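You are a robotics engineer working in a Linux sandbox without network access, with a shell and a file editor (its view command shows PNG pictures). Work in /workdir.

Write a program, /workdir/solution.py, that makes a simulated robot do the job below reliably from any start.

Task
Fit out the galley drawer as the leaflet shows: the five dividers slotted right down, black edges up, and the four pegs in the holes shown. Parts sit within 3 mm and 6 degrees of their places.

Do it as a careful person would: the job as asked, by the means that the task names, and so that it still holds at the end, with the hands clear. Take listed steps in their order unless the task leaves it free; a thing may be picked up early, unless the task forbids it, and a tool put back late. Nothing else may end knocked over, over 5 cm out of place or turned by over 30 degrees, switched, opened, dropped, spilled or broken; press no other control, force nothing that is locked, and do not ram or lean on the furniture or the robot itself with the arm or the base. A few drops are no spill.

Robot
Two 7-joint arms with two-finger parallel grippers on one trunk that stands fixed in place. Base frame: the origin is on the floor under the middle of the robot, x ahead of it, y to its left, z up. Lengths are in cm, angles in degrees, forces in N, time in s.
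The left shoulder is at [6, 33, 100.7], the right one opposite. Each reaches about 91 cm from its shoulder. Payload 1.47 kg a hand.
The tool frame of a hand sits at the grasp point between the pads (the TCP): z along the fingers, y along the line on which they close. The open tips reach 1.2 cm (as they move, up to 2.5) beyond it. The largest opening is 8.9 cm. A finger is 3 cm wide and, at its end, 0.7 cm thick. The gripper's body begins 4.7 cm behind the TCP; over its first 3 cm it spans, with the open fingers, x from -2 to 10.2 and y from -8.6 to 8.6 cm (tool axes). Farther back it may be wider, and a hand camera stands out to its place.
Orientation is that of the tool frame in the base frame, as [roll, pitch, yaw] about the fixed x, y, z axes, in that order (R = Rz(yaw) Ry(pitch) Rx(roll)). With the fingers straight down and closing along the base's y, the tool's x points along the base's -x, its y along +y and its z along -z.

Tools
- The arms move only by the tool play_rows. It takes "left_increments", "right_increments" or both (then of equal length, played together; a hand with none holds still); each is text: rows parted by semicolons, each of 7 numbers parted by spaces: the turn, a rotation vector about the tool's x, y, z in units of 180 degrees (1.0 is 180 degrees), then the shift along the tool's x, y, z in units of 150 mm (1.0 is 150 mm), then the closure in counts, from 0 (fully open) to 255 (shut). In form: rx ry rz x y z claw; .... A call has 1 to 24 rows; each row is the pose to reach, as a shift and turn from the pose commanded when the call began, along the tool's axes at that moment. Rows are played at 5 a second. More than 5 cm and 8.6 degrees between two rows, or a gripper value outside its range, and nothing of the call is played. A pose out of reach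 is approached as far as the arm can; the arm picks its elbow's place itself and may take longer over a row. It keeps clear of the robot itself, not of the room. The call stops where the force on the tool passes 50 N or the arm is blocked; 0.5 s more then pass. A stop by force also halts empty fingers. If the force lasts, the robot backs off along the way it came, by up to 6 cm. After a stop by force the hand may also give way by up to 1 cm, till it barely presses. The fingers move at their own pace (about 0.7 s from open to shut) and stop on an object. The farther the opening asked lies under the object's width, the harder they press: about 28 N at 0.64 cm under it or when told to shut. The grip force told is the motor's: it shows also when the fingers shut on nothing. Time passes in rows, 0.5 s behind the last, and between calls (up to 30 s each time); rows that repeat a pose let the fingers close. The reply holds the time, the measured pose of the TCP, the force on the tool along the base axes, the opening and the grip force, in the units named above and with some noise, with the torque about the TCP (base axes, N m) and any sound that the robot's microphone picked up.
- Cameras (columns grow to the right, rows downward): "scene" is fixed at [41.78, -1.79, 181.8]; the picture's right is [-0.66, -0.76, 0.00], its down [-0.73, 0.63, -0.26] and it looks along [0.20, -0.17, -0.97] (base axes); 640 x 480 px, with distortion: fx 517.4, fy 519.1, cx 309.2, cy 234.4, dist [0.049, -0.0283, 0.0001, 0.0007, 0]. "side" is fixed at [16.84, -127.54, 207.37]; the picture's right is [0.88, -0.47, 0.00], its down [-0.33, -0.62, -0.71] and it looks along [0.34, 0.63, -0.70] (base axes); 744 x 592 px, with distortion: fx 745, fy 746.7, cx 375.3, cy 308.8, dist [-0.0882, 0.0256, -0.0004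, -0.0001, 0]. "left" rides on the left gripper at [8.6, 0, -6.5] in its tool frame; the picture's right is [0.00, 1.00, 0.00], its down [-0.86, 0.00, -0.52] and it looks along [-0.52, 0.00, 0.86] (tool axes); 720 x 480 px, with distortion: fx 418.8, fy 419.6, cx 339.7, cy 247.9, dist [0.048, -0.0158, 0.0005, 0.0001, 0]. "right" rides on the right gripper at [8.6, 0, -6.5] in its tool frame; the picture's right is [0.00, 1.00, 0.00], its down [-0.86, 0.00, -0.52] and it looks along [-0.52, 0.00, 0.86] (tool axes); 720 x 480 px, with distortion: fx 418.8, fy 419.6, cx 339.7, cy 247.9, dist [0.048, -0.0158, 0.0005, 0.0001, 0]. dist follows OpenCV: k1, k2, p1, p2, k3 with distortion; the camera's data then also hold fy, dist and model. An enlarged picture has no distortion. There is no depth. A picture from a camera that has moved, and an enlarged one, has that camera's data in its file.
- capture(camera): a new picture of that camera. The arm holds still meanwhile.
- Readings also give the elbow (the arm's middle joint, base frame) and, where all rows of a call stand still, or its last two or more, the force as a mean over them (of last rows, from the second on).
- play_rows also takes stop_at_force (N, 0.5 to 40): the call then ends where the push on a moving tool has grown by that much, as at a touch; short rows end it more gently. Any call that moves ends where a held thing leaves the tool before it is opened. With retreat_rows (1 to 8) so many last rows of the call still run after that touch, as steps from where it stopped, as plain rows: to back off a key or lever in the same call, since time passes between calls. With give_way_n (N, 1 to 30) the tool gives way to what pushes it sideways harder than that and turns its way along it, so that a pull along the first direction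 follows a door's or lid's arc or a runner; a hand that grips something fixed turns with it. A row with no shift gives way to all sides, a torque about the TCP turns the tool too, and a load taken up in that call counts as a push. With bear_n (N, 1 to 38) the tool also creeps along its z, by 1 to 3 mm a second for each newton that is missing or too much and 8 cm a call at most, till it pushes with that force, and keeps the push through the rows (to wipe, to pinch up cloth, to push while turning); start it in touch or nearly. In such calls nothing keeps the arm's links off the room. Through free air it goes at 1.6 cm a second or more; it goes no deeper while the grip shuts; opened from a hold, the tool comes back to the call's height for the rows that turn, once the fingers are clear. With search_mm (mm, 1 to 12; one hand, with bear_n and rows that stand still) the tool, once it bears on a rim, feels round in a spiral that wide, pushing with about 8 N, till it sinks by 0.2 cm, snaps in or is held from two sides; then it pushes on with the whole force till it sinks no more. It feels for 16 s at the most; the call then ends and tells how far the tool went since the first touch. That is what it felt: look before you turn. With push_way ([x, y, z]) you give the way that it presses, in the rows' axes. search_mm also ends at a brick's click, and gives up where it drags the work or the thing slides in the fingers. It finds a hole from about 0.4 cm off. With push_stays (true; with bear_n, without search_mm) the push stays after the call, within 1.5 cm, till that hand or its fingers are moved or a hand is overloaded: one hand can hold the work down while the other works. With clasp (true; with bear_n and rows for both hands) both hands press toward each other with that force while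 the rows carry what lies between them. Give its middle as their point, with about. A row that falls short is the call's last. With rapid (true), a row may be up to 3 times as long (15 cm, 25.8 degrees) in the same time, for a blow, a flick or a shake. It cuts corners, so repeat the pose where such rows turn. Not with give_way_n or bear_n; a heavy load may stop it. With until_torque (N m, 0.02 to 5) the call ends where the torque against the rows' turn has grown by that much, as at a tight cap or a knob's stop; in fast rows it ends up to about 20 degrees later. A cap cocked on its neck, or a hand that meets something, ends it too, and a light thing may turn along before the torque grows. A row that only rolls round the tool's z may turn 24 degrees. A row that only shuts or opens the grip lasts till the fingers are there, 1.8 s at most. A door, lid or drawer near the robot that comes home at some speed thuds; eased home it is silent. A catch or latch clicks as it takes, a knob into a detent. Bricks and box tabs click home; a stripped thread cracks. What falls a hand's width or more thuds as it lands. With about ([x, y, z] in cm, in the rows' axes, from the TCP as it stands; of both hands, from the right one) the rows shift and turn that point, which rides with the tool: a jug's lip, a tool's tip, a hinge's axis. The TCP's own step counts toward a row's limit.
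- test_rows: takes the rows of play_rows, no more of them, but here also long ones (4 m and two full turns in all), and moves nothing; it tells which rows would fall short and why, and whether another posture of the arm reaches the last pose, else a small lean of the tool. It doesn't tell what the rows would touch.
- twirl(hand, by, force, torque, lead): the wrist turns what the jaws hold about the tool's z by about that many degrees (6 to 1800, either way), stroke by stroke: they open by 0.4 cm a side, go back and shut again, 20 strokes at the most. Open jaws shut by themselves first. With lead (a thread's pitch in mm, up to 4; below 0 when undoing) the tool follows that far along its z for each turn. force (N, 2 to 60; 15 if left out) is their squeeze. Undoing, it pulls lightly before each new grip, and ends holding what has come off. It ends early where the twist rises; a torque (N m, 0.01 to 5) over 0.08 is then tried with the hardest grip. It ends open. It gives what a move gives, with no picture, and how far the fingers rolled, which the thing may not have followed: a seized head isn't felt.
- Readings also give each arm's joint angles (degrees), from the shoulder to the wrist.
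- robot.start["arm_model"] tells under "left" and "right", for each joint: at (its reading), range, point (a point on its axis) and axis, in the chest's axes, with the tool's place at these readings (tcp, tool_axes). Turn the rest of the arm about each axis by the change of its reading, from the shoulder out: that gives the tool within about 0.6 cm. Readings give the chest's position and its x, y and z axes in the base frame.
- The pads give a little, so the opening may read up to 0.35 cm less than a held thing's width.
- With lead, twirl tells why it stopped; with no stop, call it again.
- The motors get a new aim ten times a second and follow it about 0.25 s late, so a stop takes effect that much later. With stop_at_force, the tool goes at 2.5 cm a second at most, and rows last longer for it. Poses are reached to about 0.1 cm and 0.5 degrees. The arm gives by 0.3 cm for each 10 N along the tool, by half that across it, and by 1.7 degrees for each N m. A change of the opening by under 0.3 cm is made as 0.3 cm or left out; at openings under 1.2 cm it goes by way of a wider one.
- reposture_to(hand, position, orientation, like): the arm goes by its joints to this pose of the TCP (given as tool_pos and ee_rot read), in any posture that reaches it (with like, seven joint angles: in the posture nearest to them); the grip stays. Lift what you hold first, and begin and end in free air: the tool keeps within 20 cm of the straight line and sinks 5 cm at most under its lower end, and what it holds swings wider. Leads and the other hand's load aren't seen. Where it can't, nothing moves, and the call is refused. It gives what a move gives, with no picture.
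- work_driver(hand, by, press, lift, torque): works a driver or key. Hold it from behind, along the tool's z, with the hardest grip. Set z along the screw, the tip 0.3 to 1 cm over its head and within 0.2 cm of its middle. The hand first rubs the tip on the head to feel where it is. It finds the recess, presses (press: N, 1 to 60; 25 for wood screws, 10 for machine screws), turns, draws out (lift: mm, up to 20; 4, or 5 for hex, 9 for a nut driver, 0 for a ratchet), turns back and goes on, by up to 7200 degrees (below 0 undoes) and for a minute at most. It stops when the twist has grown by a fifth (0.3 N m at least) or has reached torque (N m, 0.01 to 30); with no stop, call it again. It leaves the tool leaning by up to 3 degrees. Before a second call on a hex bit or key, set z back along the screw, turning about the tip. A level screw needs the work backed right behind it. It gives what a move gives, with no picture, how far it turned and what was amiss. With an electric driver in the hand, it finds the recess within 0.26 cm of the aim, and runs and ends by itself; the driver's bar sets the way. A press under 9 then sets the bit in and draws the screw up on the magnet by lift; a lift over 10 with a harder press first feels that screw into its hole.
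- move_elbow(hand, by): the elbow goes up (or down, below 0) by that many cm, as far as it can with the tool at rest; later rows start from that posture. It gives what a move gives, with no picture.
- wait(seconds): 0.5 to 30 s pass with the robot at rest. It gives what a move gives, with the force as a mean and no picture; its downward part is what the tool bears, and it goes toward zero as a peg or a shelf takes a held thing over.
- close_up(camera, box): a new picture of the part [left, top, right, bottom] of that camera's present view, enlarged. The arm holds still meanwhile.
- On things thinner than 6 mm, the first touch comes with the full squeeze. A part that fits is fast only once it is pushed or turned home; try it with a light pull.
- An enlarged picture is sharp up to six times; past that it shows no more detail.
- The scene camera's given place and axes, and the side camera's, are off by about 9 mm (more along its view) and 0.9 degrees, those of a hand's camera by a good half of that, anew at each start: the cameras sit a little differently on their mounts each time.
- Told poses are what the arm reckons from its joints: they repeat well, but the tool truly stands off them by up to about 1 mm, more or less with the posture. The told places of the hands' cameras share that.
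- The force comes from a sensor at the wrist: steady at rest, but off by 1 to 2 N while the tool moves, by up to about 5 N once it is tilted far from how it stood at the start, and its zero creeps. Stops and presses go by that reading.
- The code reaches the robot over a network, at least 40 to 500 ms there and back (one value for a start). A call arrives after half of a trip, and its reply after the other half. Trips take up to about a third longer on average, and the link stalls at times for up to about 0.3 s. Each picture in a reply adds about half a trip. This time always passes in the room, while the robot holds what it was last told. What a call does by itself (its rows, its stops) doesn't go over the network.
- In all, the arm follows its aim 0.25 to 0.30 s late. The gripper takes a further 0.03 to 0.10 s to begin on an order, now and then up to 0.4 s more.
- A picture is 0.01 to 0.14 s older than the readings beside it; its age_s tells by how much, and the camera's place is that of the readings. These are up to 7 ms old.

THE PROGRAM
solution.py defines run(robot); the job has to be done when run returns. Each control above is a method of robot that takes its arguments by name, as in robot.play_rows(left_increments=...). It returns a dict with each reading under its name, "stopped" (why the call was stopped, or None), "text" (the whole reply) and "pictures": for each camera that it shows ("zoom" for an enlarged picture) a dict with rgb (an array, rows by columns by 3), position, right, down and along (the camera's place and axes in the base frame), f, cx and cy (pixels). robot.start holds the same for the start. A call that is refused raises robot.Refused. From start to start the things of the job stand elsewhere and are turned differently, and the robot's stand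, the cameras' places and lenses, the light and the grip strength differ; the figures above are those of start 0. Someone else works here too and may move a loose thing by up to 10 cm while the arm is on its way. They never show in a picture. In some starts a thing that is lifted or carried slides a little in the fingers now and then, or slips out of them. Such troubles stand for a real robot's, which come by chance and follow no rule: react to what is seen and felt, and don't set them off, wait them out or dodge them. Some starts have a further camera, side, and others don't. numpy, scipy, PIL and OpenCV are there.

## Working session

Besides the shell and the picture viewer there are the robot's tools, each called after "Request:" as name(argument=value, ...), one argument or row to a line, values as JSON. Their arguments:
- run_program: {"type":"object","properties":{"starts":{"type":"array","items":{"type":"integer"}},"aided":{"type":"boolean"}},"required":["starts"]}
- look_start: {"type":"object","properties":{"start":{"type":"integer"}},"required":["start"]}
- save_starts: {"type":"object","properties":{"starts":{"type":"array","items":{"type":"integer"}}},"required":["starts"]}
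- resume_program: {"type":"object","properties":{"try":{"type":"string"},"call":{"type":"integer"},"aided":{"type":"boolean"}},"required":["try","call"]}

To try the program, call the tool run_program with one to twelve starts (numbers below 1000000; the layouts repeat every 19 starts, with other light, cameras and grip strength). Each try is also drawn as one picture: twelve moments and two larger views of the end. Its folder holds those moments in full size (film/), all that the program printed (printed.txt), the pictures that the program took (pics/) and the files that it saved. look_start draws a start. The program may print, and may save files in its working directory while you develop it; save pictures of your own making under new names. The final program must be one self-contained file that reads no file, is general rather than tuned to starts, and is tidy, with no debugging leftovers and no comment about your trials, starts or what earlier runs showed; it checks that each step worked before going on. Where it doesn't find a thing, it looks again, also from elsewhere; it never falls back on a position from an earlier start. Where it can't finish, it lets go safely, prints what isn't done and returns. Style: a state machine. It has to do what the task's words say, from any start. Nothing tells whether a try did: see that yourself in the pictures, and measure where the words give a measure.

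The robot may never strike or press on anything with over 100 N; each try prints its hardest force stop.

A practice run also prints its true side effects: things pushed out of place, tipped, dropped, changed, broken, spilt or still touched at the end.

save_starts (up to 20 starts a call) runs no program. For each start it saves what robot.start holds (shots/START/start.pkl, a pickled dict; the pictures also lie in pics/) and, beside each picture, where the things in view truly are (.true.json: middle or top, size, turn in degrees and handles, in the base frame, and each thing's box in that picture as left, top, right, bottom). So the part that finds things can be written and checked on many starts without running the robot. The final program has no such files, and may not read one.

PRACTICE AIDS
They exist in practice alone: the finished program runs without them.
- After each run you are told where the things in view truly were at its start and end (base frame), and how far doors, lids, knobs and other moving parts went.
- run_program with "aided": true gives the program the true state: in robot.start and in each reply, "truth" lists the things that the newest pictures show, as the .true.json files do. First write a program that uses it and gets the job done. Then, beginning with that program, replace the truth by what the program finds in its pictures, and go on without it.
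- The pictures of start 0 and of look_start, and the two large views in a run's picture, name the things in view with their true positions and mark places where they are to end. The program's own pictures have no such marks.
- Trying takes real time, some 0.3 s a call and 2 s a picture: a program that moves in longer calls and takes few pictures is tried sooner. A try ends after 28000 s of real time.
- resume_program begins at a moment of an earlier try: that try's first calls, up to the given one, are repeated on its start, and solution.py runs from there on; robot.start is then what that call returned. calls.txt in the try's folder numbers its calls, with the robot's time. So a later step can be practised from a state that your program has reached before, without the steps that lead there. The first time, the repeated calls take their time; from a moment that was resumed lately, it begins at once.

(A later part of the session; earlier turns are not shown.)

```bash
cd /workdir && cat mod/50_planner.py
```

```text
# ------------------------------------------------------------------------------------- planning

LIFT = 7.2          # height from which parts go in, and to which they are lifted
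PICK_PLAY = 1.4     # how much wider than a part the fingers are when they come for it
SEAT_PLAY = 1.0     # and when they let go of it in the drawer
HANDOVER_COST = 5.0



class Grasp(namedtuple("Grasp", "tool back width cost graze becomes", defaults=(0, None))):
    """The tool's pose in a part's frame, the pose from which it comes in, and the width gripped.

    The fingertips may meet what the part lies on `graze` short of that pose. A part that is taken
    askew turns as the fingers shut, and the grasp `becomes` another.
    """

    @property
    def held(self):
        return self.becomes or self

    def turned(self, turn):
        return self._replace(tool=turn @ self.tool, back=turn @ self.back,
                             becomes=self.becomes and self.becomes.turned(turn))


# A grasp of a part at some place: the part's pose there and the posture at the grasp.
Access = namedtuple("Access", "cost grasp frame joints")
Plan = namedtuple("Plan", "cost part seat hand access")


def cheapest(plans):
    return min(filter(None, plans), key=lambda plan: plan.cost, default=None)


def make_grasps(kind, ways):
    """Grasps from (tool, width, cost, ...), as far as the hand fits on the thing."""
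    found = []
    for tool, width, *rest in ways:
        if hand_shape(width + PICK_PLAY).gaps(kind.shape, tool[None])[0] > 0.3:
            backs = tool @ pose(position=[(0, 0, -7), (4.5, 0, -6), (-4.5, 0, -6)])
            clear = hand_shape(0.0).gaps(kind.shape, backs, enough=2.2)
            found.append(Grasp(tool, backs[clear.argmax()], width, *rest))
    return found


def pads_at(axes, contact, inset, width):
    """The tool pose at which the middles of the fingertips pass a point by `inset`."""
    return pose(axes, contact - (tip_depth(width) - inset) * axes[:, 2])


def corners_at(axes, spot, down, width):
    """The tool pose at which the fingertips' corners that lead towards `down` are beside a spot."""
    lead = 1.5 * np.sign(np.round(dot(axes[:, 0], down), 6)) * axes[:, 0]
    return pads_at(axes, spot - lead, 0, width)


@cache
def grasps(kind):
    """The usual ways to hold a kind of thing."""
    ways = []
    if kind is Peg:
        for tilt, roll, z in product((0, 20, 35, 50, 65, 80, 100, 120, 140, 160), (0, 180),
                                     (-1.6, -0.6, 0.6, 1.5, 2.4)):
            ways.append((pads_at(tool_axes(0, tilt, roll), z * Z, 1.1, 2), 2, 0.1 * abs(z - 1.5)))
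    elif kind is Drawer:
        walls = [(0, (x, -12.15, 5.2), 2.7) for x in range(-13, 14, 2) if abs(x) > 4]
        walls += [(90, (x, y, 5.2), 1.2) for x in (-16.6, 16.6) for y in range(-8, 9, 2)]
        for (heading, contact, width), tilt, roll in product(walls, (-35, -18, 0, 18, 35), (0, 180)):
            ways.append((pads_at(tool_axes(heading, tilt, roll), contact, 1.2, width), width,
                         (tilt / 50) ** 2))
    else:
        for tilt, roll, x in product((-70, -58, -45, -32, -18, 0, 18, 32, 45, 58, 70), (0, 180),
                                     np.arange(-8.4, 8.5, 1.2)):
            sine, cosine = abs(np.sin(np.radians(tilt))), np.cos(np.radians(tilt))
            depth = min(2.3, 2.9 - 1.5 * sine)
            inset = min(depth / 2 / cosine, 1.8)
            tool = pads_at(tool_axes(0, tilt, roll), (x, 0, 2.5 - depth + inset * cosine), inset, 0.6)
            ways.append((tool, 0.6, (x / 5) ** 2 + (tilt / 70) ** 2))
    return make_grasps(kind, ways)


def edge_grasps(kind):
    """Across both long edges of a divider that lies about flat."""
    for x, tilt, roll, side, skew in product((-9.6, -6, 0, 6, 8.5), range(-45, 46, 15), (0, 180),
                                             (90, -90), range(-21, 22, 7)):
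        if abs(x) < kind.HALF_LENGTH - 1:
            down = spin(X, side + skew) @ -Z
            spot = x * X + (2.5 * abs(down[2]) - 0.3 * abs(down[1]) + 0.55) * down
            yield (corners_at(spin(X, side + skew) @ tool_axes(0, tilt, roll), spot, down, 5), 5,
                   (x / 7) ** 2 + (tilt / 30) ** 2 + abs(skew) / 15, 0.6)


def skew_grasps(kind):
    """Over the black edge of a divider that leans."""
    for x, tilt, roll, skew in product((-7, -3.5, 0, 3.5, 7), range(-45, 46, 15), (0, 180),
                                       (-45, -30, -15, 15, 30, 45)):
        sine, cosine = abs(np.sin(np.radians(skew))), np.cos(np.radians(skew))
        depth = 1.4 + abs(tilt) / 90 + 0.3 * sine
        width = 0.6 * cosine + (depth + 0.3 * sine) * sine / cosine
        turn, top, axes = spin(X, skew), np.array([x, 0, 2.5]), tool_axes(0, tilt, roll)
        spot = top + turn @ (0, -np.sign(skew) * (width / 2 - 0.3 * cosine), -depth)
        cost = 2 + (x / 5) ** 2 + (tilt / 50) ** 2 + abs(skew) / 20
        for square in make_grasps(kind, [(corners_at(axes, top - depth * Z, -Z, 0.6), 0.6, cost)]):
            yield corners_at(turn @ axes, spot, turn @ -Z, width), width, cost, 0.4, square


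def shallow_peg_grasps():
    """With the very fingertips: by the body, by the pin, or from end to end."""
    for roll, aside in product((0, 180), (-1.1, 0, 1.1)):
        for tilt, z in product(range(0, 166, 15), (-1.7, -0.4, 1.3, 2.4, 3.1)):
            axes = tool_axes(0, tilt, roll)
            if z < 3 or tilt < 70:
                yield pads_at(axes, z * Z + aside * axes[:, 0], 0.55, 2), 2, 1.5 + max(z - 2, 0), 0.35
        for tilt, z in ((180, -2.65), (160, -2.95)):
            axes = tool_axes(0, tilt, roll)
            yield pads_at(axes, z * Z + aside * axes[:, 0], 0, 1), 1, 3, 0.2
        yield pads_at(tool_axes(0, 90, roll + 90), aside * Y, 0.6, 7), 7, 3, 0.3


@cache
def rescue_grasps(kind):
    """More ways to hold a part, for one that lies flat, aslant or upside down."""
    if kind is Peg:
        return make_grasps(Peg, shallow_peg_grasps())
    leaning = make_grasps(kind, skew_grasps(kind))
    return (make_grasps(kind, edge_grasps(kind)) + leaning + relay_grasps(kind)
            + [grasp.turned(pose(spin(X, 180))) for grasp in grasps(kind) + leaning])


@cache
def relay_grasps(kind):
    """Grasps by the ends, which leave most of a part free for the other hand."""
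    if kind is Peg:
        return [grasp for grasp in grasps(Peg) if grasp.tool[2, 3] < -1.5]
    return make_grasps(kind, [
        (pads_at(tool_axes(0, -side * tilt, roll), side * (kind.HALF_LENGTH - 1.5) * X, 1.2, 0.6), 0.6, 2)
        for side, tilt, roll in product((-1, 1), (70, 90, 110, 135), (0, 180))])


@cache
def seat_tools(seat):
    """Tool poses in the drawer's frame, by turn and grasp, and which of them have room there."""
    options = grasps(seat.kind)
    tools = (seat.frame @ seat.kind.alike)[:, None] @ np.array([grasp.tool for grasp in options])
    around = sum((other.kind.shape.at(other.frame) for other in divider_seats()
                  if other.kind is not seat.kind and seat.kind is not Cross), Drawer.shape)
    gaps = hand_shape(seat.kind.THICKNESS, SEAT_PLAY).gaps(around, tools.reshape(-1, 4, 4), 1.0)
    return tools, gaps.reshape(tools.shape[:2]) > 0.35


def reach_cost(arm, tools):
    """Low where the hand points away from its shoulder, camera up, with reach to spare."""
    outward = unit((tools[..., :3, 3] - arm.shoulder) * (1, 1, 0))
    camera, fingers = tools[..., :3, 0], tools[..., :3, 2]
    ahead = unit((camera + fingers) * (1, 1, 0))
    slack = arm.slack(tools)
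    cost = (0.7 * (1 - dot(ahead, outward)) + 3 * np.maximum(-camera[..., 2], 0)
            + 4 * np.maximum(fingers[..., 2] + 0.3, 0) + 3 / np.maximum(slack + 0.5, 1))
    return np.where(slack > 0.6, cost, np.inf)


class World:
    """All that is known to stand on the table."""

    def __init__(self):
        self.table = 74.0
        self.drawer = self.leaflet = None
        self.boards, self.parts = [], []

    def things(self, *without):
        return [thing for thing in [self.drawer, self.leaflet, *self.boards, *self.parts]
                if thing and thing not in without]

    def obstacles(self, *without):
        shape = Boxes.spanning((47, 140, -100, 100, 0, self.table)) + joined(self.things(*without))
        if not self.leaflet:
            shape += Boxes.spanning((52, 140, -100, 100, 0, self.table + 9),
                                    (78, 140, -60, 60, 0, self.table + 28))
        return shape

    def put_drawer(self, frame):
        """Notes the drawer's pose, and with it that of the parts in it."""
        self.drawer.pose = frame
        for part in self.parts:
            if part.seat:
                part.pose = self.drawer.pose @ part.seat.frame

    def racked(self, part):
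        return part.upright and abs(part.position[2] - self.table - 2.9) < 0.25

    def astray(self, part):
        """Whether a part is neither in its board nor on the table, clear of the drawer."""
        if isinstance(part, Divider):
            return not self.racked(part)
        return part.position[2] > self.table + 4.8 or part.boxes().gap(self.drawer.boxes()) < 0.5

    def covered(self, part):
        """Whether another loose part lies on this one."""
        others = joined(other for other in self.parts if other is not part and not other.seat)
        return others.hide(part.position + 1000 * Z, part.boxes().edge_points(40) + 0.3 * Z, 0.1).any()

    def note_boards(self):
        """Works out from the dividers that stand in them where the boards are."""
        for kind in (Cross, Comb):
            group = [part for part in self.parts if type(part) is kind and self.racked(part)]
            old = [board for board in self.boards if board.kind is kind]
            if len(group) < (1 if old else kind.COUNT):
                continue
            axes = spin(Z, angle_about(Z, X, group[0].pose[:3, 0]))
            foot = np.r_[group[0].position[:2], self.table]
            boards = [Board(pose(axes, foot - y * axes[:, 1]), kind) for y in Board.slots(kind)]
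            boards = [board for board in boards if all(map(board.holds, group))]
            if boards:
                new = min(boards, key=lambda board: length(board.position - (old or boards)[0].position))
                self.boards = [board for board in self.boards if board.kind is not kind] + [new]


class Planner:
    """Chooses grasps, postures and ways that keep clear of everything."""

    def __init__(self, world, hands):
        self.world, self.hands = world, hands

    def other(self, hand):
        return self.hands[OTHER[hand.name]]

    @staticmethod
    def posture(hand, tool, obstacles, near=None):
        for joints in hand.arm.postures(tool, near)[:90:6]:
            if hand.arm.shape(joints).gap(obstacles, 0.5) > 0:
                return joints
        return None

    def rest(self, hand):
        """A posture beside the table, out of the cameras' way."""
        tool = pose(tool_axes(0, 10), (35, 43 * SIDE[hand.name], self.world.table + 27))
        return hand.arm.postures(tool)[0]

    def accesses(self, hand, part, frame, play, options=None, margin=0.3):
        """The grasps by which a hand can take a part from `frame` or put it there, best first."""
        options = options or grasps(type(part))
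        obstacles = self.world.obstacles(part)
        frames = frame @ part.alike
        tools, backs = (frames[:, None] @ np.array([grasp[k] for grasp in options]) for k in (0, 1))
        tools = tools @ pose(position=[-grasp.graze * Z for grasp in options])
        way = [tools, (2 * tools + backs) / 3, backs, shifted(tools, LIFT / 3 * Z),
               shifted(tools, LIFT * Z)]
        costs = np.max([reach_cost(hand.arm, poses) for poses in way], 0)
        gaps = np.full(costs.shape, 1.5)
        widths = np.array([grasp.width for grasp in options])
        for poses, width in product(way, set(widths)):
            open_ = np.isfinite(costs) & (gaps > margin) & (widths == width)
            gaps[open_] = np.minimum(gaps[open_],
                                     hand_shape(width, play).gaps(obstacles, poses[open_], 1.5))
        costs = np.where(gaps > margin, costs + 0.5 / np.maximum(gaps, 0.1), np.inf)
        found = []
        for n, grasp in enumerate(options):
            for k in np.argsort(costs[:, n])[:min(3, np.isfinite(costs[:, n]).sum())]:
                joints = self.posture(hand, tools[k, n], obstacles)
                if joints is not None:
                    found.append(Access(costs[k, n] + grasp.cost, grasp, frames[k], joints))
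                    break
        return sorted(found, key=lambda access: access.cost)

    def seatings(self, hand, part, seat, options=None, margin=0.4):
        frame = self.world.drawer.pose @ seat.frame
        return self.accesses(hand, part, frame, SEAT_PLAY, options, margin)

    @staticmethod
    def partners(part, mine, theirs):
        """Those of the (cost, grasp) pairs `theirs` that leave room for my grasp, best first."""
        if not theirs:
            return []
        turns = part.alike[::max(1, len(part.alike) // 12)]
        options = [(cost, grasp.turned(turn)) for (cost, grasp), turn in product(theirs, turns)]
        wrists = np.array([grasp.tool for _, grasp in options]) - mine.tool
        gaps = np.minimum(length(wrists @ (0, 0, -25, 1), axis=1) / 4 - 6.4, 1.5)
        widths = np.array([grasp.width for _, grasp in options])
        for (a, b), width in product(((0, 0), (0, 1), (1, 0)), set(widths)):
            open_ = np.flatnonzero((gaps > 0.4) & (widths == width))
            poses = np.array([options[n][1][b] for n in open_]).reshape(-1, 4, 4)
            gaps[open_] = np.minimum(gaps[open_], hand_shape(width, PICK_PLAY).gaps(
                hand_shape(mine.width, PICK_PLAY).at(mine[a]), poses, 1.5))
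        return sorted(((cost + 0.7 / gap, grasp) for (cost, grasp), gap in zip(options, gaps)
                       if gap > 0.4), key=lambda option: option[0])

    def pickup(self, part, frame, seat, handover=True):
        """The hand and grasp with which a part at `frame` gets to a seat most easily, or None."""
        places = {name: self.seatings(hand, part, seat) for name, hand in self.hands.items()}
        plans = []
        for options, (name, hand) in product((grasps, rescue_grasps), self.hands.items()):
            if options is rescue_grasps and frame[2, 2] > 0.98 and plans:
                break
            picks = self.accesses(hand, part, frame, PICK_PLAY, options(type(part)), 0.2)
            direct = picks and self.seatings(hand, part, seat, [pick.grasp.held for pick in picks])
            plans += [Plan(pick.cost + place.cost - pick.grasp.cost, part, seat, hand, pick)
                      for pick, place in product(picks, direct) if place.grasp is pick.grasp.held]
            theirs = [(place.cost, place.grasp) for place in places[OTHER[name]][:40]]
            for pick in picks[:25] if handover else ():
                if plans and pick.cost + HANDOVER_COST + 1 > cheapest(plans).cost:
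                    break
                costs = [cost for cost, _ in self.partners(part, pick.grasp.held, theirs)]
                costs += [3 * HANDOVER_COST] * any(places.values())
                plans += [Plan(pick.cost + HANDOVER_COST + cost, part, seat, hand, pick)
                          for cost in costs[:1]]
        return cheapest(plans)

    def handover(self, giver, part, mine, seat):
        """The other hand's grasp and the two postures in which a part is passed on, or None.

        A grasp that serves the seat is preferred to one from which the giver can take it back.
        """
        here, there = ([(place.cost, place.grasp) for place in self.seatings(hand, part, seat)]
                       for hand in (giver, self.other(giver)))
        relays = self.partners(part, mine, [(0, grasp) for grasp in relay_grasps(type(part))])
        for _, theirs in chain(self.partners(part, mine, there)[:10], islice(
                (relay for relay in relays if self.partners(part, relay[1], here)), 8)):
            postures = self.meeting(giver, part, mine, theirs)
            if postures:
                return theirs, *postures
        return None

    def pickup_by_stage(self, peg, seat, spare_seats):
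        """A plan that leaves a peg in a spare hole from which the other hand can take it on."""
        plans = []
        for stage in spare_seats:
            first = self.pickup(peg, peg.pose, stage, handover=False)
            second = first and self.pickup(peg, self.world.drawer.pose @ stage.frame, seat, False)
            if second:
                plans.append(first._replace(cost=first.cost + second.cost))
        return cheapest(plans)

    def resting_place(self, hand, part, grasp):
        """An access by which a held part can be left on the table, well clear of things, or None."""
        turns = (spin(Z, np.arange(0, 360, 45))[:, None] @ spin(X, [0, 90, 180, 270])).reshape(-1, 3, 3)
        heights = self.world.table - apply(pose(turns), part.shape.corners().reshape(-1, 3))[..., 2].min(1)
        frames = np.array([pose(turn, (x, y, z)) for (turn, z), x, y in product(
            zip(turns, heights), range(60, 76, 3), range(-54, 55, 4))])
        gaps = part.shape.gaps(joined(self.world.things(part)), frames, 6.0)
        costs = np.where(gaps > 1.5, reach_cost(hand.arm, frames @ grasp.tool) - gaps / 2, np.inf)
        for frame in frames[np.argsort(costs)[:min(60, np.isfinite(costs).sum())]]:
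            for access in self.accesses(hand, part, frame, PICK_PLAY, [grasp], 0.1):
                return access
        return None

    def handy_drawer_poses(self, home, jobs):
        """Poses near `home` that bring the (part, seat) jobs into better reach, the best first."""
        drawer = self.world.drawer
        moves = np.array(list(product((0, -2, -3.5, -5, -6.5, -8), range(-4, 5, 2), range(-14, 15, 7))))
        frames = pose(spin(Z, moves[:, 2]) @ home[:3, :3], home[:3, 3] + moves * (1, 1, 0))
        frames = np.concatenate([drawer.pose[None], frames])
        costs = np.r_[0, 4 + 0.3 * length(moves[:, :2], axis=1) + 0.12 * abs(moves[:, 2])]
        for part, seat in jobs:
            options = grasps(seat.kind)
            tools, free = seat_tools(seat)
            sources = (part.pose @ part.alike)[:, None] @ np.array([grasp.tool for grasp in options])
            picks, places = [], []
            for hand in self.hands.values():
                picks.append(reach_cost(hand.arm, sources).min(0) + [grasp.cost for grasp in options])
                place = np.full((len(frames),) + free.shape, np.inf)
                place[:, free] = reach_cost(hand.arm, frames[:, None] @ tools[free])
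                places.append(place.min(1))
            direct = (np.array(picks)[:, None] + places).min((0, 2))
            passed = HANDOVER_COST + min(np.min(picks), 10) + np.min(places, (0, 2))
            costs += np.minimum(np.minimum(direct, passed), 40)
        return [frames[k] for k in np.argsort(costs) if costs[k] < costs[0]]

    def drawer_move(self, goal):
        """The hand and grasp with which the drawer can be slid to `goal` untouched, or None."""
        drawer, world = self.world.drawer, self.world
        start, motion = drawer.pose, untwist(inverse(drawer.pose) @ goal)
        way = np.array([start @ twist(motion * share) for share in np.linspace(0, 1, 6)])
        for thing in world.things(drawer, *(part for part in world.parts if part.seat)):
            gaps = drawer.shape.gaps(thing.boxes(), way, 5.0)
            if gaps.min() < min(gaps[0] - 0.2, 4.5 if isinstance(thing, Part) else 0.4):
                return None
        plans = []
        for hand in self.hands.values():
            starts = self.accesses(hand, drawer, start, PICK_PLAY)
            world.put_drawer(goal)
            ends = self.accesses(hand, drawer, goal, PICK_PLAY)
            world.put_drawer(start)
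            for first, last in product(starts, ends):
                if first.grasp is last.grasp:
                    # Sliding friction has a line of action; a grip on it need bear no torque.
                    torque = (np.cross(first.grasp.tool[:3, 3], motion[:3])[2]
                              - 14 ** 2 * np.radians(motion[5]))
                    cost = first.cost + last.cost + 0.5 * abs(torque) / (length(motion[:3]) + 1)
                    plans.append(Plan(cost, drawer, None, hand, first))
        return cheapest(plans)

    def meeting(self, giver, part, mine, theirs):
        """Postures in which the giver offers a part and the other hand stands ready, or None."""
        taker, obstacles = self.other(giver), self.world.obstacles(part)
        axes = tool_axes(*np.array(list(product(range(-180, 180, 20), range(0, 101, 20),
                                                range(-180, 180, 30)))).T)
        spots = np.array(list(product((62, 68), (-8, 0, 8), self.world.table + np.array([17, 23]))))
        frames = pose((axes @ mine.tool[:3, :3].T)[:, None], spots).reshape(-1, 4, 4)
        costs = (reach_cost(giver.arm, frames @ mine.tool) + 0.05 * frames[:, 2, 3]
                 + reach_cost(taker.arm, frames @ theirs.tool))
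        frames = frames[np.argsort(costs)[:min(600, np.isfinite(costs).sum())]]
        shape = part.shape
        for grasp, k in product((mine, theirs), (0, 1)):
            shape += hand_shape(grasp.width, PICK_PLAY).at(grasp[k])
        for frame in frames[shape.gaps(obstacles, frames) > 2.5][:40]:
            offer = self.posture(giver, frame @ mine.tool,
                                 obstacles + hand_shape(theirs.width).at(frame @ theirs.back))
            if offer is not None:
                ready = self.posture(taker, frame @ theirs.back, obstacles + giver.arm.shape(offer)
                                     + hand_shape(mine.width).at(frame @ mine.back))
                if ready is not None and len(taker.arm.postures(frame @ theirs.tool)):
                    return offer, ready
        return None

    def viewpoints(self, hand, points, heading, tilt, distance):
        """Postures from which a hand's camera sees the points about as wished, best first."""
        ways = np.array(list(product(range(-180, 180, 15), range(-20, 61, 10), (0.8, 1, 1.2, 1.45))))
        axes = tool_axes(ways[:, 0], ways[:, 1] + 31) @ CAMERA_MOUNT[:3, :3]
        eyes = np.mean(points, 0) - distance * ways[:, 2:] * axes[:, :, 2]
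        tools = pose(axes, eyes) @ inverse(CAMERA_MOUNT)
        costs = (reach_cost(hand.arm, tools) * 0.5 + ((ways[:, 1] - tilt) / 25) ** 2
                 + (((ways[:, 0] - heading + 180) % 360 - 180) / 50) ** 2 + 4 * abs(ways[:, 2] - 1))
        order = np.argsort(costs)[:min(300, np.isfinite(costs).sum())]
        other = self.other(hand)
        obstacles = self.world.obstacles() + other.boxes()
        order = order[hand_shape(hand.opening).gaps(obstacles, tools[order], 4.0) > 3.5]
        screens = joined(self.world.things(other.part)) + other.boxes()
        hidden = [screens.hide(eyes[k], points).mean() for k in order]
        for k in order[np.argsort(costs[order] + 8 * np.array(hidden))]:
            joints = self.posture(hand, tools[k], obstacles, hand.joints)
            if joints is not None:
                yield joints

    @staticmethod
    def passable(hand, start, end, obstacles):
        """Whether the straight move of the joints is clear, with what the hand holds."""
        steps = np.linspace(start, end, int(abs(end - start).max() / 2.5) + 3)
        tools = hand.arm.tool(steps)
        path, edge = tools[:, :3, 3], 58 if hand.part else 28
        if path[:, 0].min() < min(path[[0, -1], 0].min() - 1, edge):
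            return False
        gaps = hand.shape().gaps(obstacles, tools)
        gone, to_go = (length(path - path[k], axis=1) for k in (0, -1))
        needed = np.minimum(2.0, np.minimum(gaps[0] + 0.1 * gone, gaps[-1] + 0.1 * to_go) - 0.15)
        if (gaps < needed).any():
            return False
        for joints, tool in zip(steps[3:-3:4], tools[3:-3:4]):
            load = hand.part.shape.at(tool @ hand.hold) if hand.part else Boxes()
            if hand.arm.shape(joints).gap(obstacles + load, 0.5) < -0.5:
                return False
        return True

    def route(self, hand, goal):
        """Postures that lead to the goal without touching anything, or None."""
        obstacles = self.world.obstacles(hand.part) + self.other(hand).boxes()
        known, random = {}, np.random.default_rng(0)

        def clear(a, b):
            key = (*a, *b)
            if key not in known:
                known[key] = self.passable(hand, a, b, obstacles)
            return known[key]

        def free(joints):
            return (joints is not None and hand.arm.shape(joints).gap(obstacles) > 0
                    and hand.shape().at(hand.arm.tool(joints)).gap(obstacles) > 1.5
                    and (not hand.part or hand.arm.tool(joints)[0, 3] > 55))

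        def exits(end):
            """Ways out of an end of the route: none, or by a posture higher up or farther back."""
            tool = hand.arm.tool(end)
            inward = unit((hand.arm.shoulder - tool[:3, 3]) * (1, 1, 0))
            shifts = [5 * Z + inward, 11 * Z + 5 * inward, 18 * Z + 10 * inward, -8 * tool[:3, 2]]
            postures = [self.posture(hand, shifted(tool, by), obstacles, end) for by in shifts]
            return [[]] + [[joints] for joints in postures if free(joints) and clear(end, joints)]

        def middles():
            """No posture half way, then high ones over the table, then any."""
            yield []
            half = (hand.joints + goal) / 2
            tool = hand.arm.tool(half)
            spot = (60, tool[1, 3] / 2 + 12 * SIDE[hand.name], self.world.table + 32)
            upright = tool_axes(angle_about(Z, X, tool[:3, 0] + tool[:3, 2]), 10)
            for axes in (tool[:3, :3], upright):
                yield [self.posture(hand, pose(axes, spot), obstacles, half)]
            yield [self.rest(hand)]
            for _ in range(60):
                yield [np.clip(half + random.normal(size=7) * 25, *(hand.arm.range + (10, -10)).T)]

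        if clear(hand.joints, goal):
            return [goal]
        pairs = sorted(product(enumerate(exits(hand.joints)), enumerate(exits(goal))),
                       key=lambda pair: pair[0][0] + pair[1][0])
        for middle in (middle for middle in middles() if all(map(free, middle))):
            for (_, first), (_, last) in pairs:
                way = (first or [hand.joints]) + middle + (last or [goal])
                if all(map(clear, way, way[1:])):
                    return first + middle + last + [goal]
        return None
```

```bash
cd /workdir && cat mod/10_geometry.py mod/20_arm.py
```

```text
"""Fit out the galley drawer: three cross dividers, two comb dividers, then four pegs.

Things are found by scanning pictures for their patterns, and measured by fitting their edges.
The drawer serves to calibrate the cameras. A planner chooses hands and grasps, with a handover
where no single grasp serves both ends. The job itself is the state machine in class Job.

Lengths are in cm, angles in degrees, forces in N. Poses are 4 x 4 matrices in the base frame.
"""
from collections import namedtuple
from functools import cache
from itertools import chain, islice, permutations, product

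import cv2
import numpy as np
from scipy.ndimage import gaussian_filter1d, map_coordinates
from scipy.spatial.transform import Rotation

HANDS = ("left", "right")
OTHER = {"left": "right", "right": "left"}
SIDE = {"left": 1, "right": -1}
X, Y, Z = np.eye(3)
inverse = np.linalg.inv
length = np.linalg.norm


class Setback(Exception):
    """A step did not work; the state machine looks again and tries anew."""


class Slip(Setback):
    """A part has left the fingers near `spot`."""

    def __init__(self, part, spot):
        super().__init__(f"the {part.name} has slipped from the fingers")
        self.part, self.spot = part, spot


# ------------------------------------------------------------------------------------ geometry

def unit(v):
    return v / np.maximum(length(v, axis=-1, keepdims=True), 1e-12)


def dot(a, b):
    return (a * b).sum(-1)


def times(matrix, v):
    return (matrix @ np.asarray(v)[..., None])[..., 0]


def transposed(matrix):
    return np.swapaxes(matrix, -1, -2)


def spin(axis, angle):
    """Rotation matrices about unit axes; axes and angles broadcast."""
    angle = np.radians(angle)[..., None, None]
    skew = np.cross(np.eye(3), np.asarray(axis, float)[..., None, :])
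    return np.eye(3) + np.sin(angle) * skew + (1 - np.cos(angle)) * (skew @ skew)


def angle_about(axis, a, b):
    """The turn about `axis` that brings a towards b."""
    return np.degrees(np.arctan2(dot(axis, np.cross(a, b)),
                                 dot(a, b) - dot(a, axis) * dot(b, axis)))


def angle_between(a, b):
    return np.degrees(np.arccos(np.clip(dot(unit(a), unit(b)), -1, 1)))


def pose(rotation=np.eye(3), position=(0, 0, 0)):
    rotation, position = np.asarray(rotation, float), np.asarray(position, float)
    result = np.zeros(np.broadcast_shapes(rotation.shape[:-2], position.shape[:-1]) + (4, 4))
    result[..., :3, :3], result[..., :3, 3], result[..., 3, 3] = rotation, position, 1
    return result


def apply(frame, points):
    """Points of a frame in that frame's parent; for a stack of frames, one set for each."""
    origin = frame[:, None, :3, 3] if frame.ndim > 2 else frame[:3, 3]
    return np.asarray(points, float) @ transposed(frame[..., :3, :3]) + origin


def shifted(frame, by):
    return pose(position=by) @ frame


def twist(x):
    """The pose for a shift (x[:3]) and a rotation vector (x[3:]), or a stack of them."""
    return pose(spin(unit(x[..., 3:]), length(x[..., 3:], axis=-1)), x[..., :3])


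def untwist(frame):
    return np.r_[frame[:3, 3], Rotation.from_matrix(frame[:3, :3]).as_rotvec(degrees=True)]


def apart(a, b, shift, turn):
    """Whether two poses differ by more than this."""
    between = untwist(inverse(a) @ b)
    return length(between[:3]) > shift or length(between[3:]) > turn


def frame_along(axis, beside=Z):
    """Axes whose z is `axis` and whose x is as near to `beside` as can be."""
    z = unit(np.asarray(axis, float))
    y = unit(np.cross(z, beside + np.array([1e-4, 0, 2e-4])))
    return np.stack([np.cross(y, z), y, z], -1)


class Boxes:
    """A set of oriented boxes: the shape of a thing, of a hand or of all that is in the way."""

    def __init__(self, frames=np.zeros((0, 4, 4)), halves=np.zeros((0, 3))):
        self.frames, self.halves = frames, halves

    @classmethod
    def spanning(cls, *spans):
        """Boxes from (x0, x1, y0, y1, z0, z1)."""
        spans = np.array(spans, float).reshape(-1, 3, 2)
        return cls(pose(position=spans.mean(2)), abs(spans[..., 1] - spans[..., 0]) / 2)

    def __add__(self, other):
        return Boxes(np.concatenate([self.frames, other.frames]),
                     np.concatenate([self.halves, other.halves]))

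    def at(self, frame):
        return Boxes(frame @ self.frames, self.halves)

    def corners(self):
        local = np.array(list(product((-1, 1), repeat=3))) * self.halves[:, None]
        return local @ transposed(self.frames[:, :3, :3]) + self.frames[:, None, :3, 3]

    def edge_points(self, count):
        ends = self.corners()[:, [(k, k | bit) for k in range(8) for bit in (1, 2, 4) if not k & bit]]
        return np.linspace(ends[:, :, 0], ends[:, :, 1], count).reshape(-1, 3)

    def gaps(self, others, poses=np.eye(4)[None], enough=3.0):
        """For each pose of these boxes their least gap to `others`, counted up to `enough`."""
        least = np.full(len(poses), enough)
        into = inverse(others.frames)
        for first in range(0, len(poses), 500):
            frames = poses[first:first + 500, None] @ self.frames
            middles = np.tensordot(frames[..., 3], into[:, :3], (2, 2))
            apart = length(np.maximum(abs(middles) - others.halves, 0), axis=-1)
            p, i, j = np.nonzero(apart < length(self.halves, axis=1)[:, None] + enough)
            mine = transposed((into[j] @ frames[p, i])[:, :3, :3])
            crossed = np.cross(mine[:, :, None], np.eye(3)).reshape(-1, 9, 3)
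            axes = np.concatenate([mine, np.broadcast_to(np.eye(3), mine.shape), unit(crossed)], 1)
            split = (abs(times(axes, middles[p, i, j])) - times(abs(axes), others.halves[j])
                     - times(abs(axes @ transposed(mine)), self.halves[i]))
            split[length(axes, axis=2) < 0.5] = -np.inf
            np.minimum.at(least, first + p, split.max(1))
        return least

    def gap(self, others, enough=3.0):
        return self.gaps(others, enough=enough)[0]

    def hide(self, eye, points, shrink=0.04):
        """Which of the points lie behind a box as seen from `eye`."""
        into = inverse(self.frames)
        start = points @ transposed(into[:, :3, :3]) + into[:, None, :3, 3]
        way = times(into, np.r_[eye, 1])[:, None, :3] - start + 1e-9
        halves = self.halves[:, None] - shrink
        a, b = (-halves - start) / way, (halves - start) / way
        enter, leave = np.minimum(a, b).max(2), np.maximum(a, b).min(2)
        return ((enter < leave) & (leave > 0) & (leave < 1)).any(0)


# ---------------------------------------------------------------------------------------- robot

FULL_OPENING = 8.88
CAMERA_MOUNT = pose(spin(Z, 90) @ spin(X, -31.15), (8.63, 0, -6.46))


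def tip_depth(opening):
    """How far the fingertips reach beyond the TCP."""
    return 5.5 * np.sqrt(1 - ((opening / 2 - 0.9) / 5.5) ** 2) - 2.99


def hand_shape(width, play=0.0):
    """The gripper, its camera and the flange in the tool frame, as it opens by `play`."""
    tip, back = tip_depth(width), tip_depth(width + play)
    inner, outer = width / 2, (width + play) / 2
    spans = [(-2.5, 2.5, -4.8, 4.8, -7.7, -4.6), (-5.6, 4.4, -5.3, 5.3, -12.5, -7.7),
             (-4, 4, -5.1, 5.1, -18, -12.5), (-6.9, 4.4, -5.5, 5.5, -28, -18),
             (6.2, 10.4, -2, 2, -10.5, -4.7), (3, 8, -1, 1, -16, -9)]
    for s in (-1, 1):
        spans += [(-half, half, s * inner, s * out, low, high) for half, out, low, high in (
            (1.5, inner + 0.7, back - 1, tip), (1.5, outer + 0.75, back - 4, back),
            (0.8, outer + 1.5, back - 4, back - 0.7), (1.5, outer + 2.4, back - 7, tip - 3.9),
            (1, outer + 3.3, back - 7, tip - 4.9), (0.8, max(6.4, outer + 4.2), -9.5, tip - 5.7))]
    return Boxes.spanning(*spans)


def tool_axes(heading, tilt, roll=0):
    """Fingers leaning by `tilt` from straight down towards `heading`; with no roll, camera on top."""
    return spin(Z, heading) @ spin(Y, -np.asarray(tilt)) @ spin(X, 180) @ spin(Z, roll)


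class Arm:
    """Kinematics of one arm, as screws about its joint axes at zero angles."""

    EASY = np.array([20, 10, 0, 110, 0, 60, 20.0])
    STRAIN = 1 / np.array([90, 120, 70, np.inf, 90, 90, 130])

    def __init__(self, start, hand):
        model = start["arm_model"][hand]
        frame = pose(np.array(start["chest axes"]).T, start["chest position"])
        self.range = np.array(model["range"])
        self.axes, self.points = [], []
        for angle, point, axis in zip(model["at"], model["point"], model["axis"]):
            point, axis = apply(frame, point), unit(frame[:3, :3] @ axis)
            self.axes.append(axis)
            self.points.append(point)
            back = spin(axis, -angle)
            frame = pose(back, point - back @ point) @ frame
        axes = Rotation.from_matrix(np.array(model["tool_axes"]).T).as_matrix()
        self.home = frame @ pose(axes, model["tcp"])
        self.shoulder, self.elbow, self.wrist = (self.points[i] for i in (0, 3, 4))
        self.span = length(self.elbow - self.shoulder) + length(self.wrist - self.elbow)
        self.wrist_in_tool = apply(inverse(self.home), self.wrist)

    def links(self, joints):
        frames = [np.eye(4)]
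        for axis, point, angle in zip(self.axes, self.points, np.asarray(joints, float).T):
            turn = spin(axis, angle)
            frames.append(frames[-1] @ pose(turn, point - turn @ point))
        return frames[1:]

    def tool(self, joints):
        return self.links(joints)[-1] @ self.home

    def shape(self, joints):
        """Upper arm, forearm and wrist."""
        links = self.links(joints)
        elbow, wrist = apply(links[2], self.elbow), apply(links[4], self.wrist)
        flange = apply(links[6] @ self.home, self.wrist_in_tool * Z)
        shape = Boxes()
        for a, b, link, half in ((self.shoulder, elbow, 3, (9, 7, 6)),
                                 (elbow, wrist, 5, (9, 6.5, 5)), (wrist, flange, 5, (6, 5, 4.5))):
            frame = pose(frame_along(b - a, links[link][:3, :3] @ self.axes[link]), (a + b) / 2)
            shape += Boxes(frame[None], np.array([half + length(b - a) / 2 * Z]))
        return shape

    def slack(self, tools):
        """How far the arm could still stretch at these tool poses; below 0 is out of reach."""
        axis = tools[..., :3, 2]
        way = self.shoulder - tools[..., :3, 3] - self.wrist_in_tool[2] * axis
        across = length(np.cross(way, axis), axis=-1) - length(self.wrist_in_tool[:2])
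        return self.span - np.hypot(dot(way, axis), across)

    def postures(self, tool, near=None):
        """Joint angles that reach a tool pose, by a sweep of the last joint; the easiest first."""
        axes, shoulder, elbow = self.axes, self.shoulder, self.elbow
        motion = tool @ inverse(self.home)
        q7 = np.arange(-170, 171.0, 2)
        undo = spin(axes[6], -q7)
        wrist = apply(motion, self.points[6] + undo @ (self.wrist - self.points[6])) - shoulder
        upper, fore = shoulder - elbow, self.wrist - elbow
        bend = (dot(upper, upper) + dot(fore, fore) - dot(wrist, wrist)) / (
            2 * length(upper) * length(fore))
        q7, undo, wrist, bend = (v[abs(bend) < 1] for v in (q7, undo, wrist, bend))
        link6 = motion[:3, :3] @ undo
        q4 = (angle_about(axes[3], fore, upper) - np.degrees(np.arccos(bend))) % 360
        turn4 = spin(axes[3], q4)
        bent, line = turn4 @ fore - upper, unit(wrist)
        aim = spin(unit(np.cross(bent, line)), angle_between(bent, line))
        axis5, axis6 = aim @ turn4 @ axes[4], link6 @ axes[5]
        along = dot(axis5, line) * dot(axis6, line)
        a, b = dot(axis5, axis6) - along, dot(np.cross(line, axis5), axis6)
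        cosine = -along / np.maximum(np.hypot(a, b), 1e-9)
        found = []
        for swing, lift in product((1, -1), repeat=2):
            swivel = np.arctan2(b, a) + swing * np.arccos(np.clip(cosine, -1, 1))
            link3 = spin(line, np.degrees(swivel)) @ aim
            rest = transposed(link3 @ turn4) @ link6
            q5 = angle_about(axes[4], axes[5], rest @ axes[5])
            q6 = -angle_about(axes[5], axes[4], transposed(rest) @ axes[4])
            q2 = lift * angle_between(link3 @ axes[2], axes[2])
            turn2 = spin(axes[1], q2)
            q1 = angle_about(axes[0], turn2 @ axes[2], link3 @ axes[2])
            rest = transposed(spin(axes[0], q1) @ turn2) @ link3
            q3 = angle_about(axes[2], axes[1], rest @ axes[1])
            found.append(np.stack([q1, q2, q3, q4, q5, q6, q7], 1)[abs(cosine) < 1])
        found = np.concatenate(found)
        room = np.minimum(found - self.range[:, 0], self.range[:, 1] - found)
        cost = (((found - self.EASY) * self.STRAIN) ** 2).sum(1) + np.exp(-room / 8).sum(1) * 3
        if near is not None:
            cost += (((found - near) / 120) ** 2).sum(1)
        order = np.argsort(cost)
        return found[order[room[order].min(1) > 6]]


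class Hand:
    """An arm with its gripper, as last read, and the part that it holds."""

    def __init__(self, name, start):
        self.name, self.arm = name, Arm(start, name)
        self.claw = 0
        self.part = self.hold = None
        self.read(start)

    def read(self, reply):
        angles, position, joints, self.opening, force = (
            reply[f"{self.name}_{key}"]
            for key in ("ee_rot", "tool_pos", "joint angles", "grip_width", "ft_force"))
        self.tool = pose(Rotation.from_euler("xyz", angles, degrees=True).as_matrix(), position)
        self.joints, self.force = np.array(joints), np.array(force)
        if self.part:
            self.part.pose = self.tool @ self.hold

    def take(self, part):
        """Notes where in the fingers the part is."""
        self.part, self.hold = part, inverse(self.tool) @ part.pose

    def shape(self):
        """The hand and what it holds, in the tool frame."""
        return hand_shape(self.opening) + (self.part.shape.at(self.hold) if self.part else Boxes())

    def boxes(self):
        return self.arm.shape(self.joints) + hand_shape(self.opening).at(self.tool)


class Rig:
    """The robot's controls."""

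    def __init__(self, robot):
        self.robot = robot
        self.hands = {name: Hand(name, robot.start) for name in HANDS}
        self.cameras = {name: Camera(name) for name in {*robot.start["pictures"], *HANDS}}
        self.fixed = {name: View(self.cameras[name], picture, Boxes())
                      for name, picture in sorted(robot.start["pictures"].items())
                      if name not in HANDS}

    def command(self, control, **arguments):
        held = {hand: hand.part.position for hand in self.hands.values() if hand.part}
        reply = getattr(self.robot, control)(**arguments)
        for hand in self.hands.values():
            hand.read(reply)
        for hand, last in held.items():
            if hand.opening < 0.3:
                part, hand.part = hand.part, None
                raise Slip(part, (last + part.position) / 2)
        return reply

    def settle(self):
        self.command("wait", seconds=0.5)

    def look(self, camera, points=None):
        """A new view; with `points` a fixed camera's picture is enlarged around them."""
        shape = sum((hand.boxes() for hand in self.hands.values()), Boxes())
        if points is None:
            picture = self.robot.capture(camera=camera)["pictures"][camera]
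        else:
            whole = self.fixed[camera]
            pixels = whole.project(points)
            low = np.clip(pixels.min(0) - 15, 0, whole.size - 100)
            high = np.clip(pixels.max(0) + 15, low + 100, whole.size)
            box = [int(value) for value in (*low, *high)]
            picture = self.robot.close_up(camera=camera, box=box)["pictures"]["zoom"]
        return View(self.cameras[camera], picture, shape)

    def play(self, hand, steps, **options):
        """Plays twists from the present pose as rows; tells whether all were played."""
        text = ";".join(" ".join(f"{value:.6f}" for value in np.r_[step[3:] / 180, step[:3] / 15])
                        + f" {hand.claw}" for step in steps)
        return not self.command("play_rows", **{f"{hand.name}_increments": text}, **options)["stopped"]

    def grip(self, hand, opening):
        hand.claw = int(round(255 * (1 - np.clip(opening / FULL_OPENING, 0, 1))))
        self.play(hand, [np.zeros(6)])

    def slide(self, hand, goal, step=1.5, touch=None):
        """Moves straight to a pose, `step` cm a row; tells whether nothing stopped it."""
        way = untwist(inverse(hand.tool) @ goal)
        if length(way[3:]) < 0.2:
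            way[3:] = 0
        count = int(max(length(way[:3]) / step, length(way[3:]) / (3 * step))) + 1
        poses = [twist(way * k / count) for k in range(count + 1)]
        options = {"stop_at_force": touch} if touch else {}
        return all(self.play(hand, [untwist(inverse(poses[k]) @ p) for p in poses[k + 1:k + 25]],
                             **options) for k in range(0, count, 24))

    def repose(self, hand, joints):
        """Moves the joints straight to a posture, in short legs; tells whether the tool got there."""
        path = hand.arm.tool(np.linspace(hand.joints, joints, 9))[:, :3, 3]
        swing, middle = abs(joints - hand.joints).max(), (hand.joints + joints) / 2
        if (swing > 75 or length(path - np.linspace(path[0], path[-1], 9), axis=1).max() > 12
                or path[:, 2].min() < path[[0, -1], 2].min() - 3):
            return self.repose_by(hand, middle, joints)
        tool = hand.arm.tool(joints)
        angles = Rotation.from_matrix(tool[:3, :3]).as_euler("xyz", degrees=True)
        try:
            self.command("reposture_to", hand=hand.name, position=tool[:3, 3].tolist(),
                         orientation=angles.tolist(), like=joints.tolist())
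        except self.robot.Refused:
            if swing > 20:
                return self.repose_by(hand, middle, joints)
            self.slide(hand, tool, 1.0, touch=15)
        return not apart(tool, hand.tool, 1, 3)

    def repose_by(self, hand, *route):
        """Goes through postures; gives up where the arm strays from them."""
        return (all(self.repose(hand, joints) and abs(joints - hand.joints).max() < 10
                    for joints in route[:-1]) and self.repose(hand, route[-1]))
```

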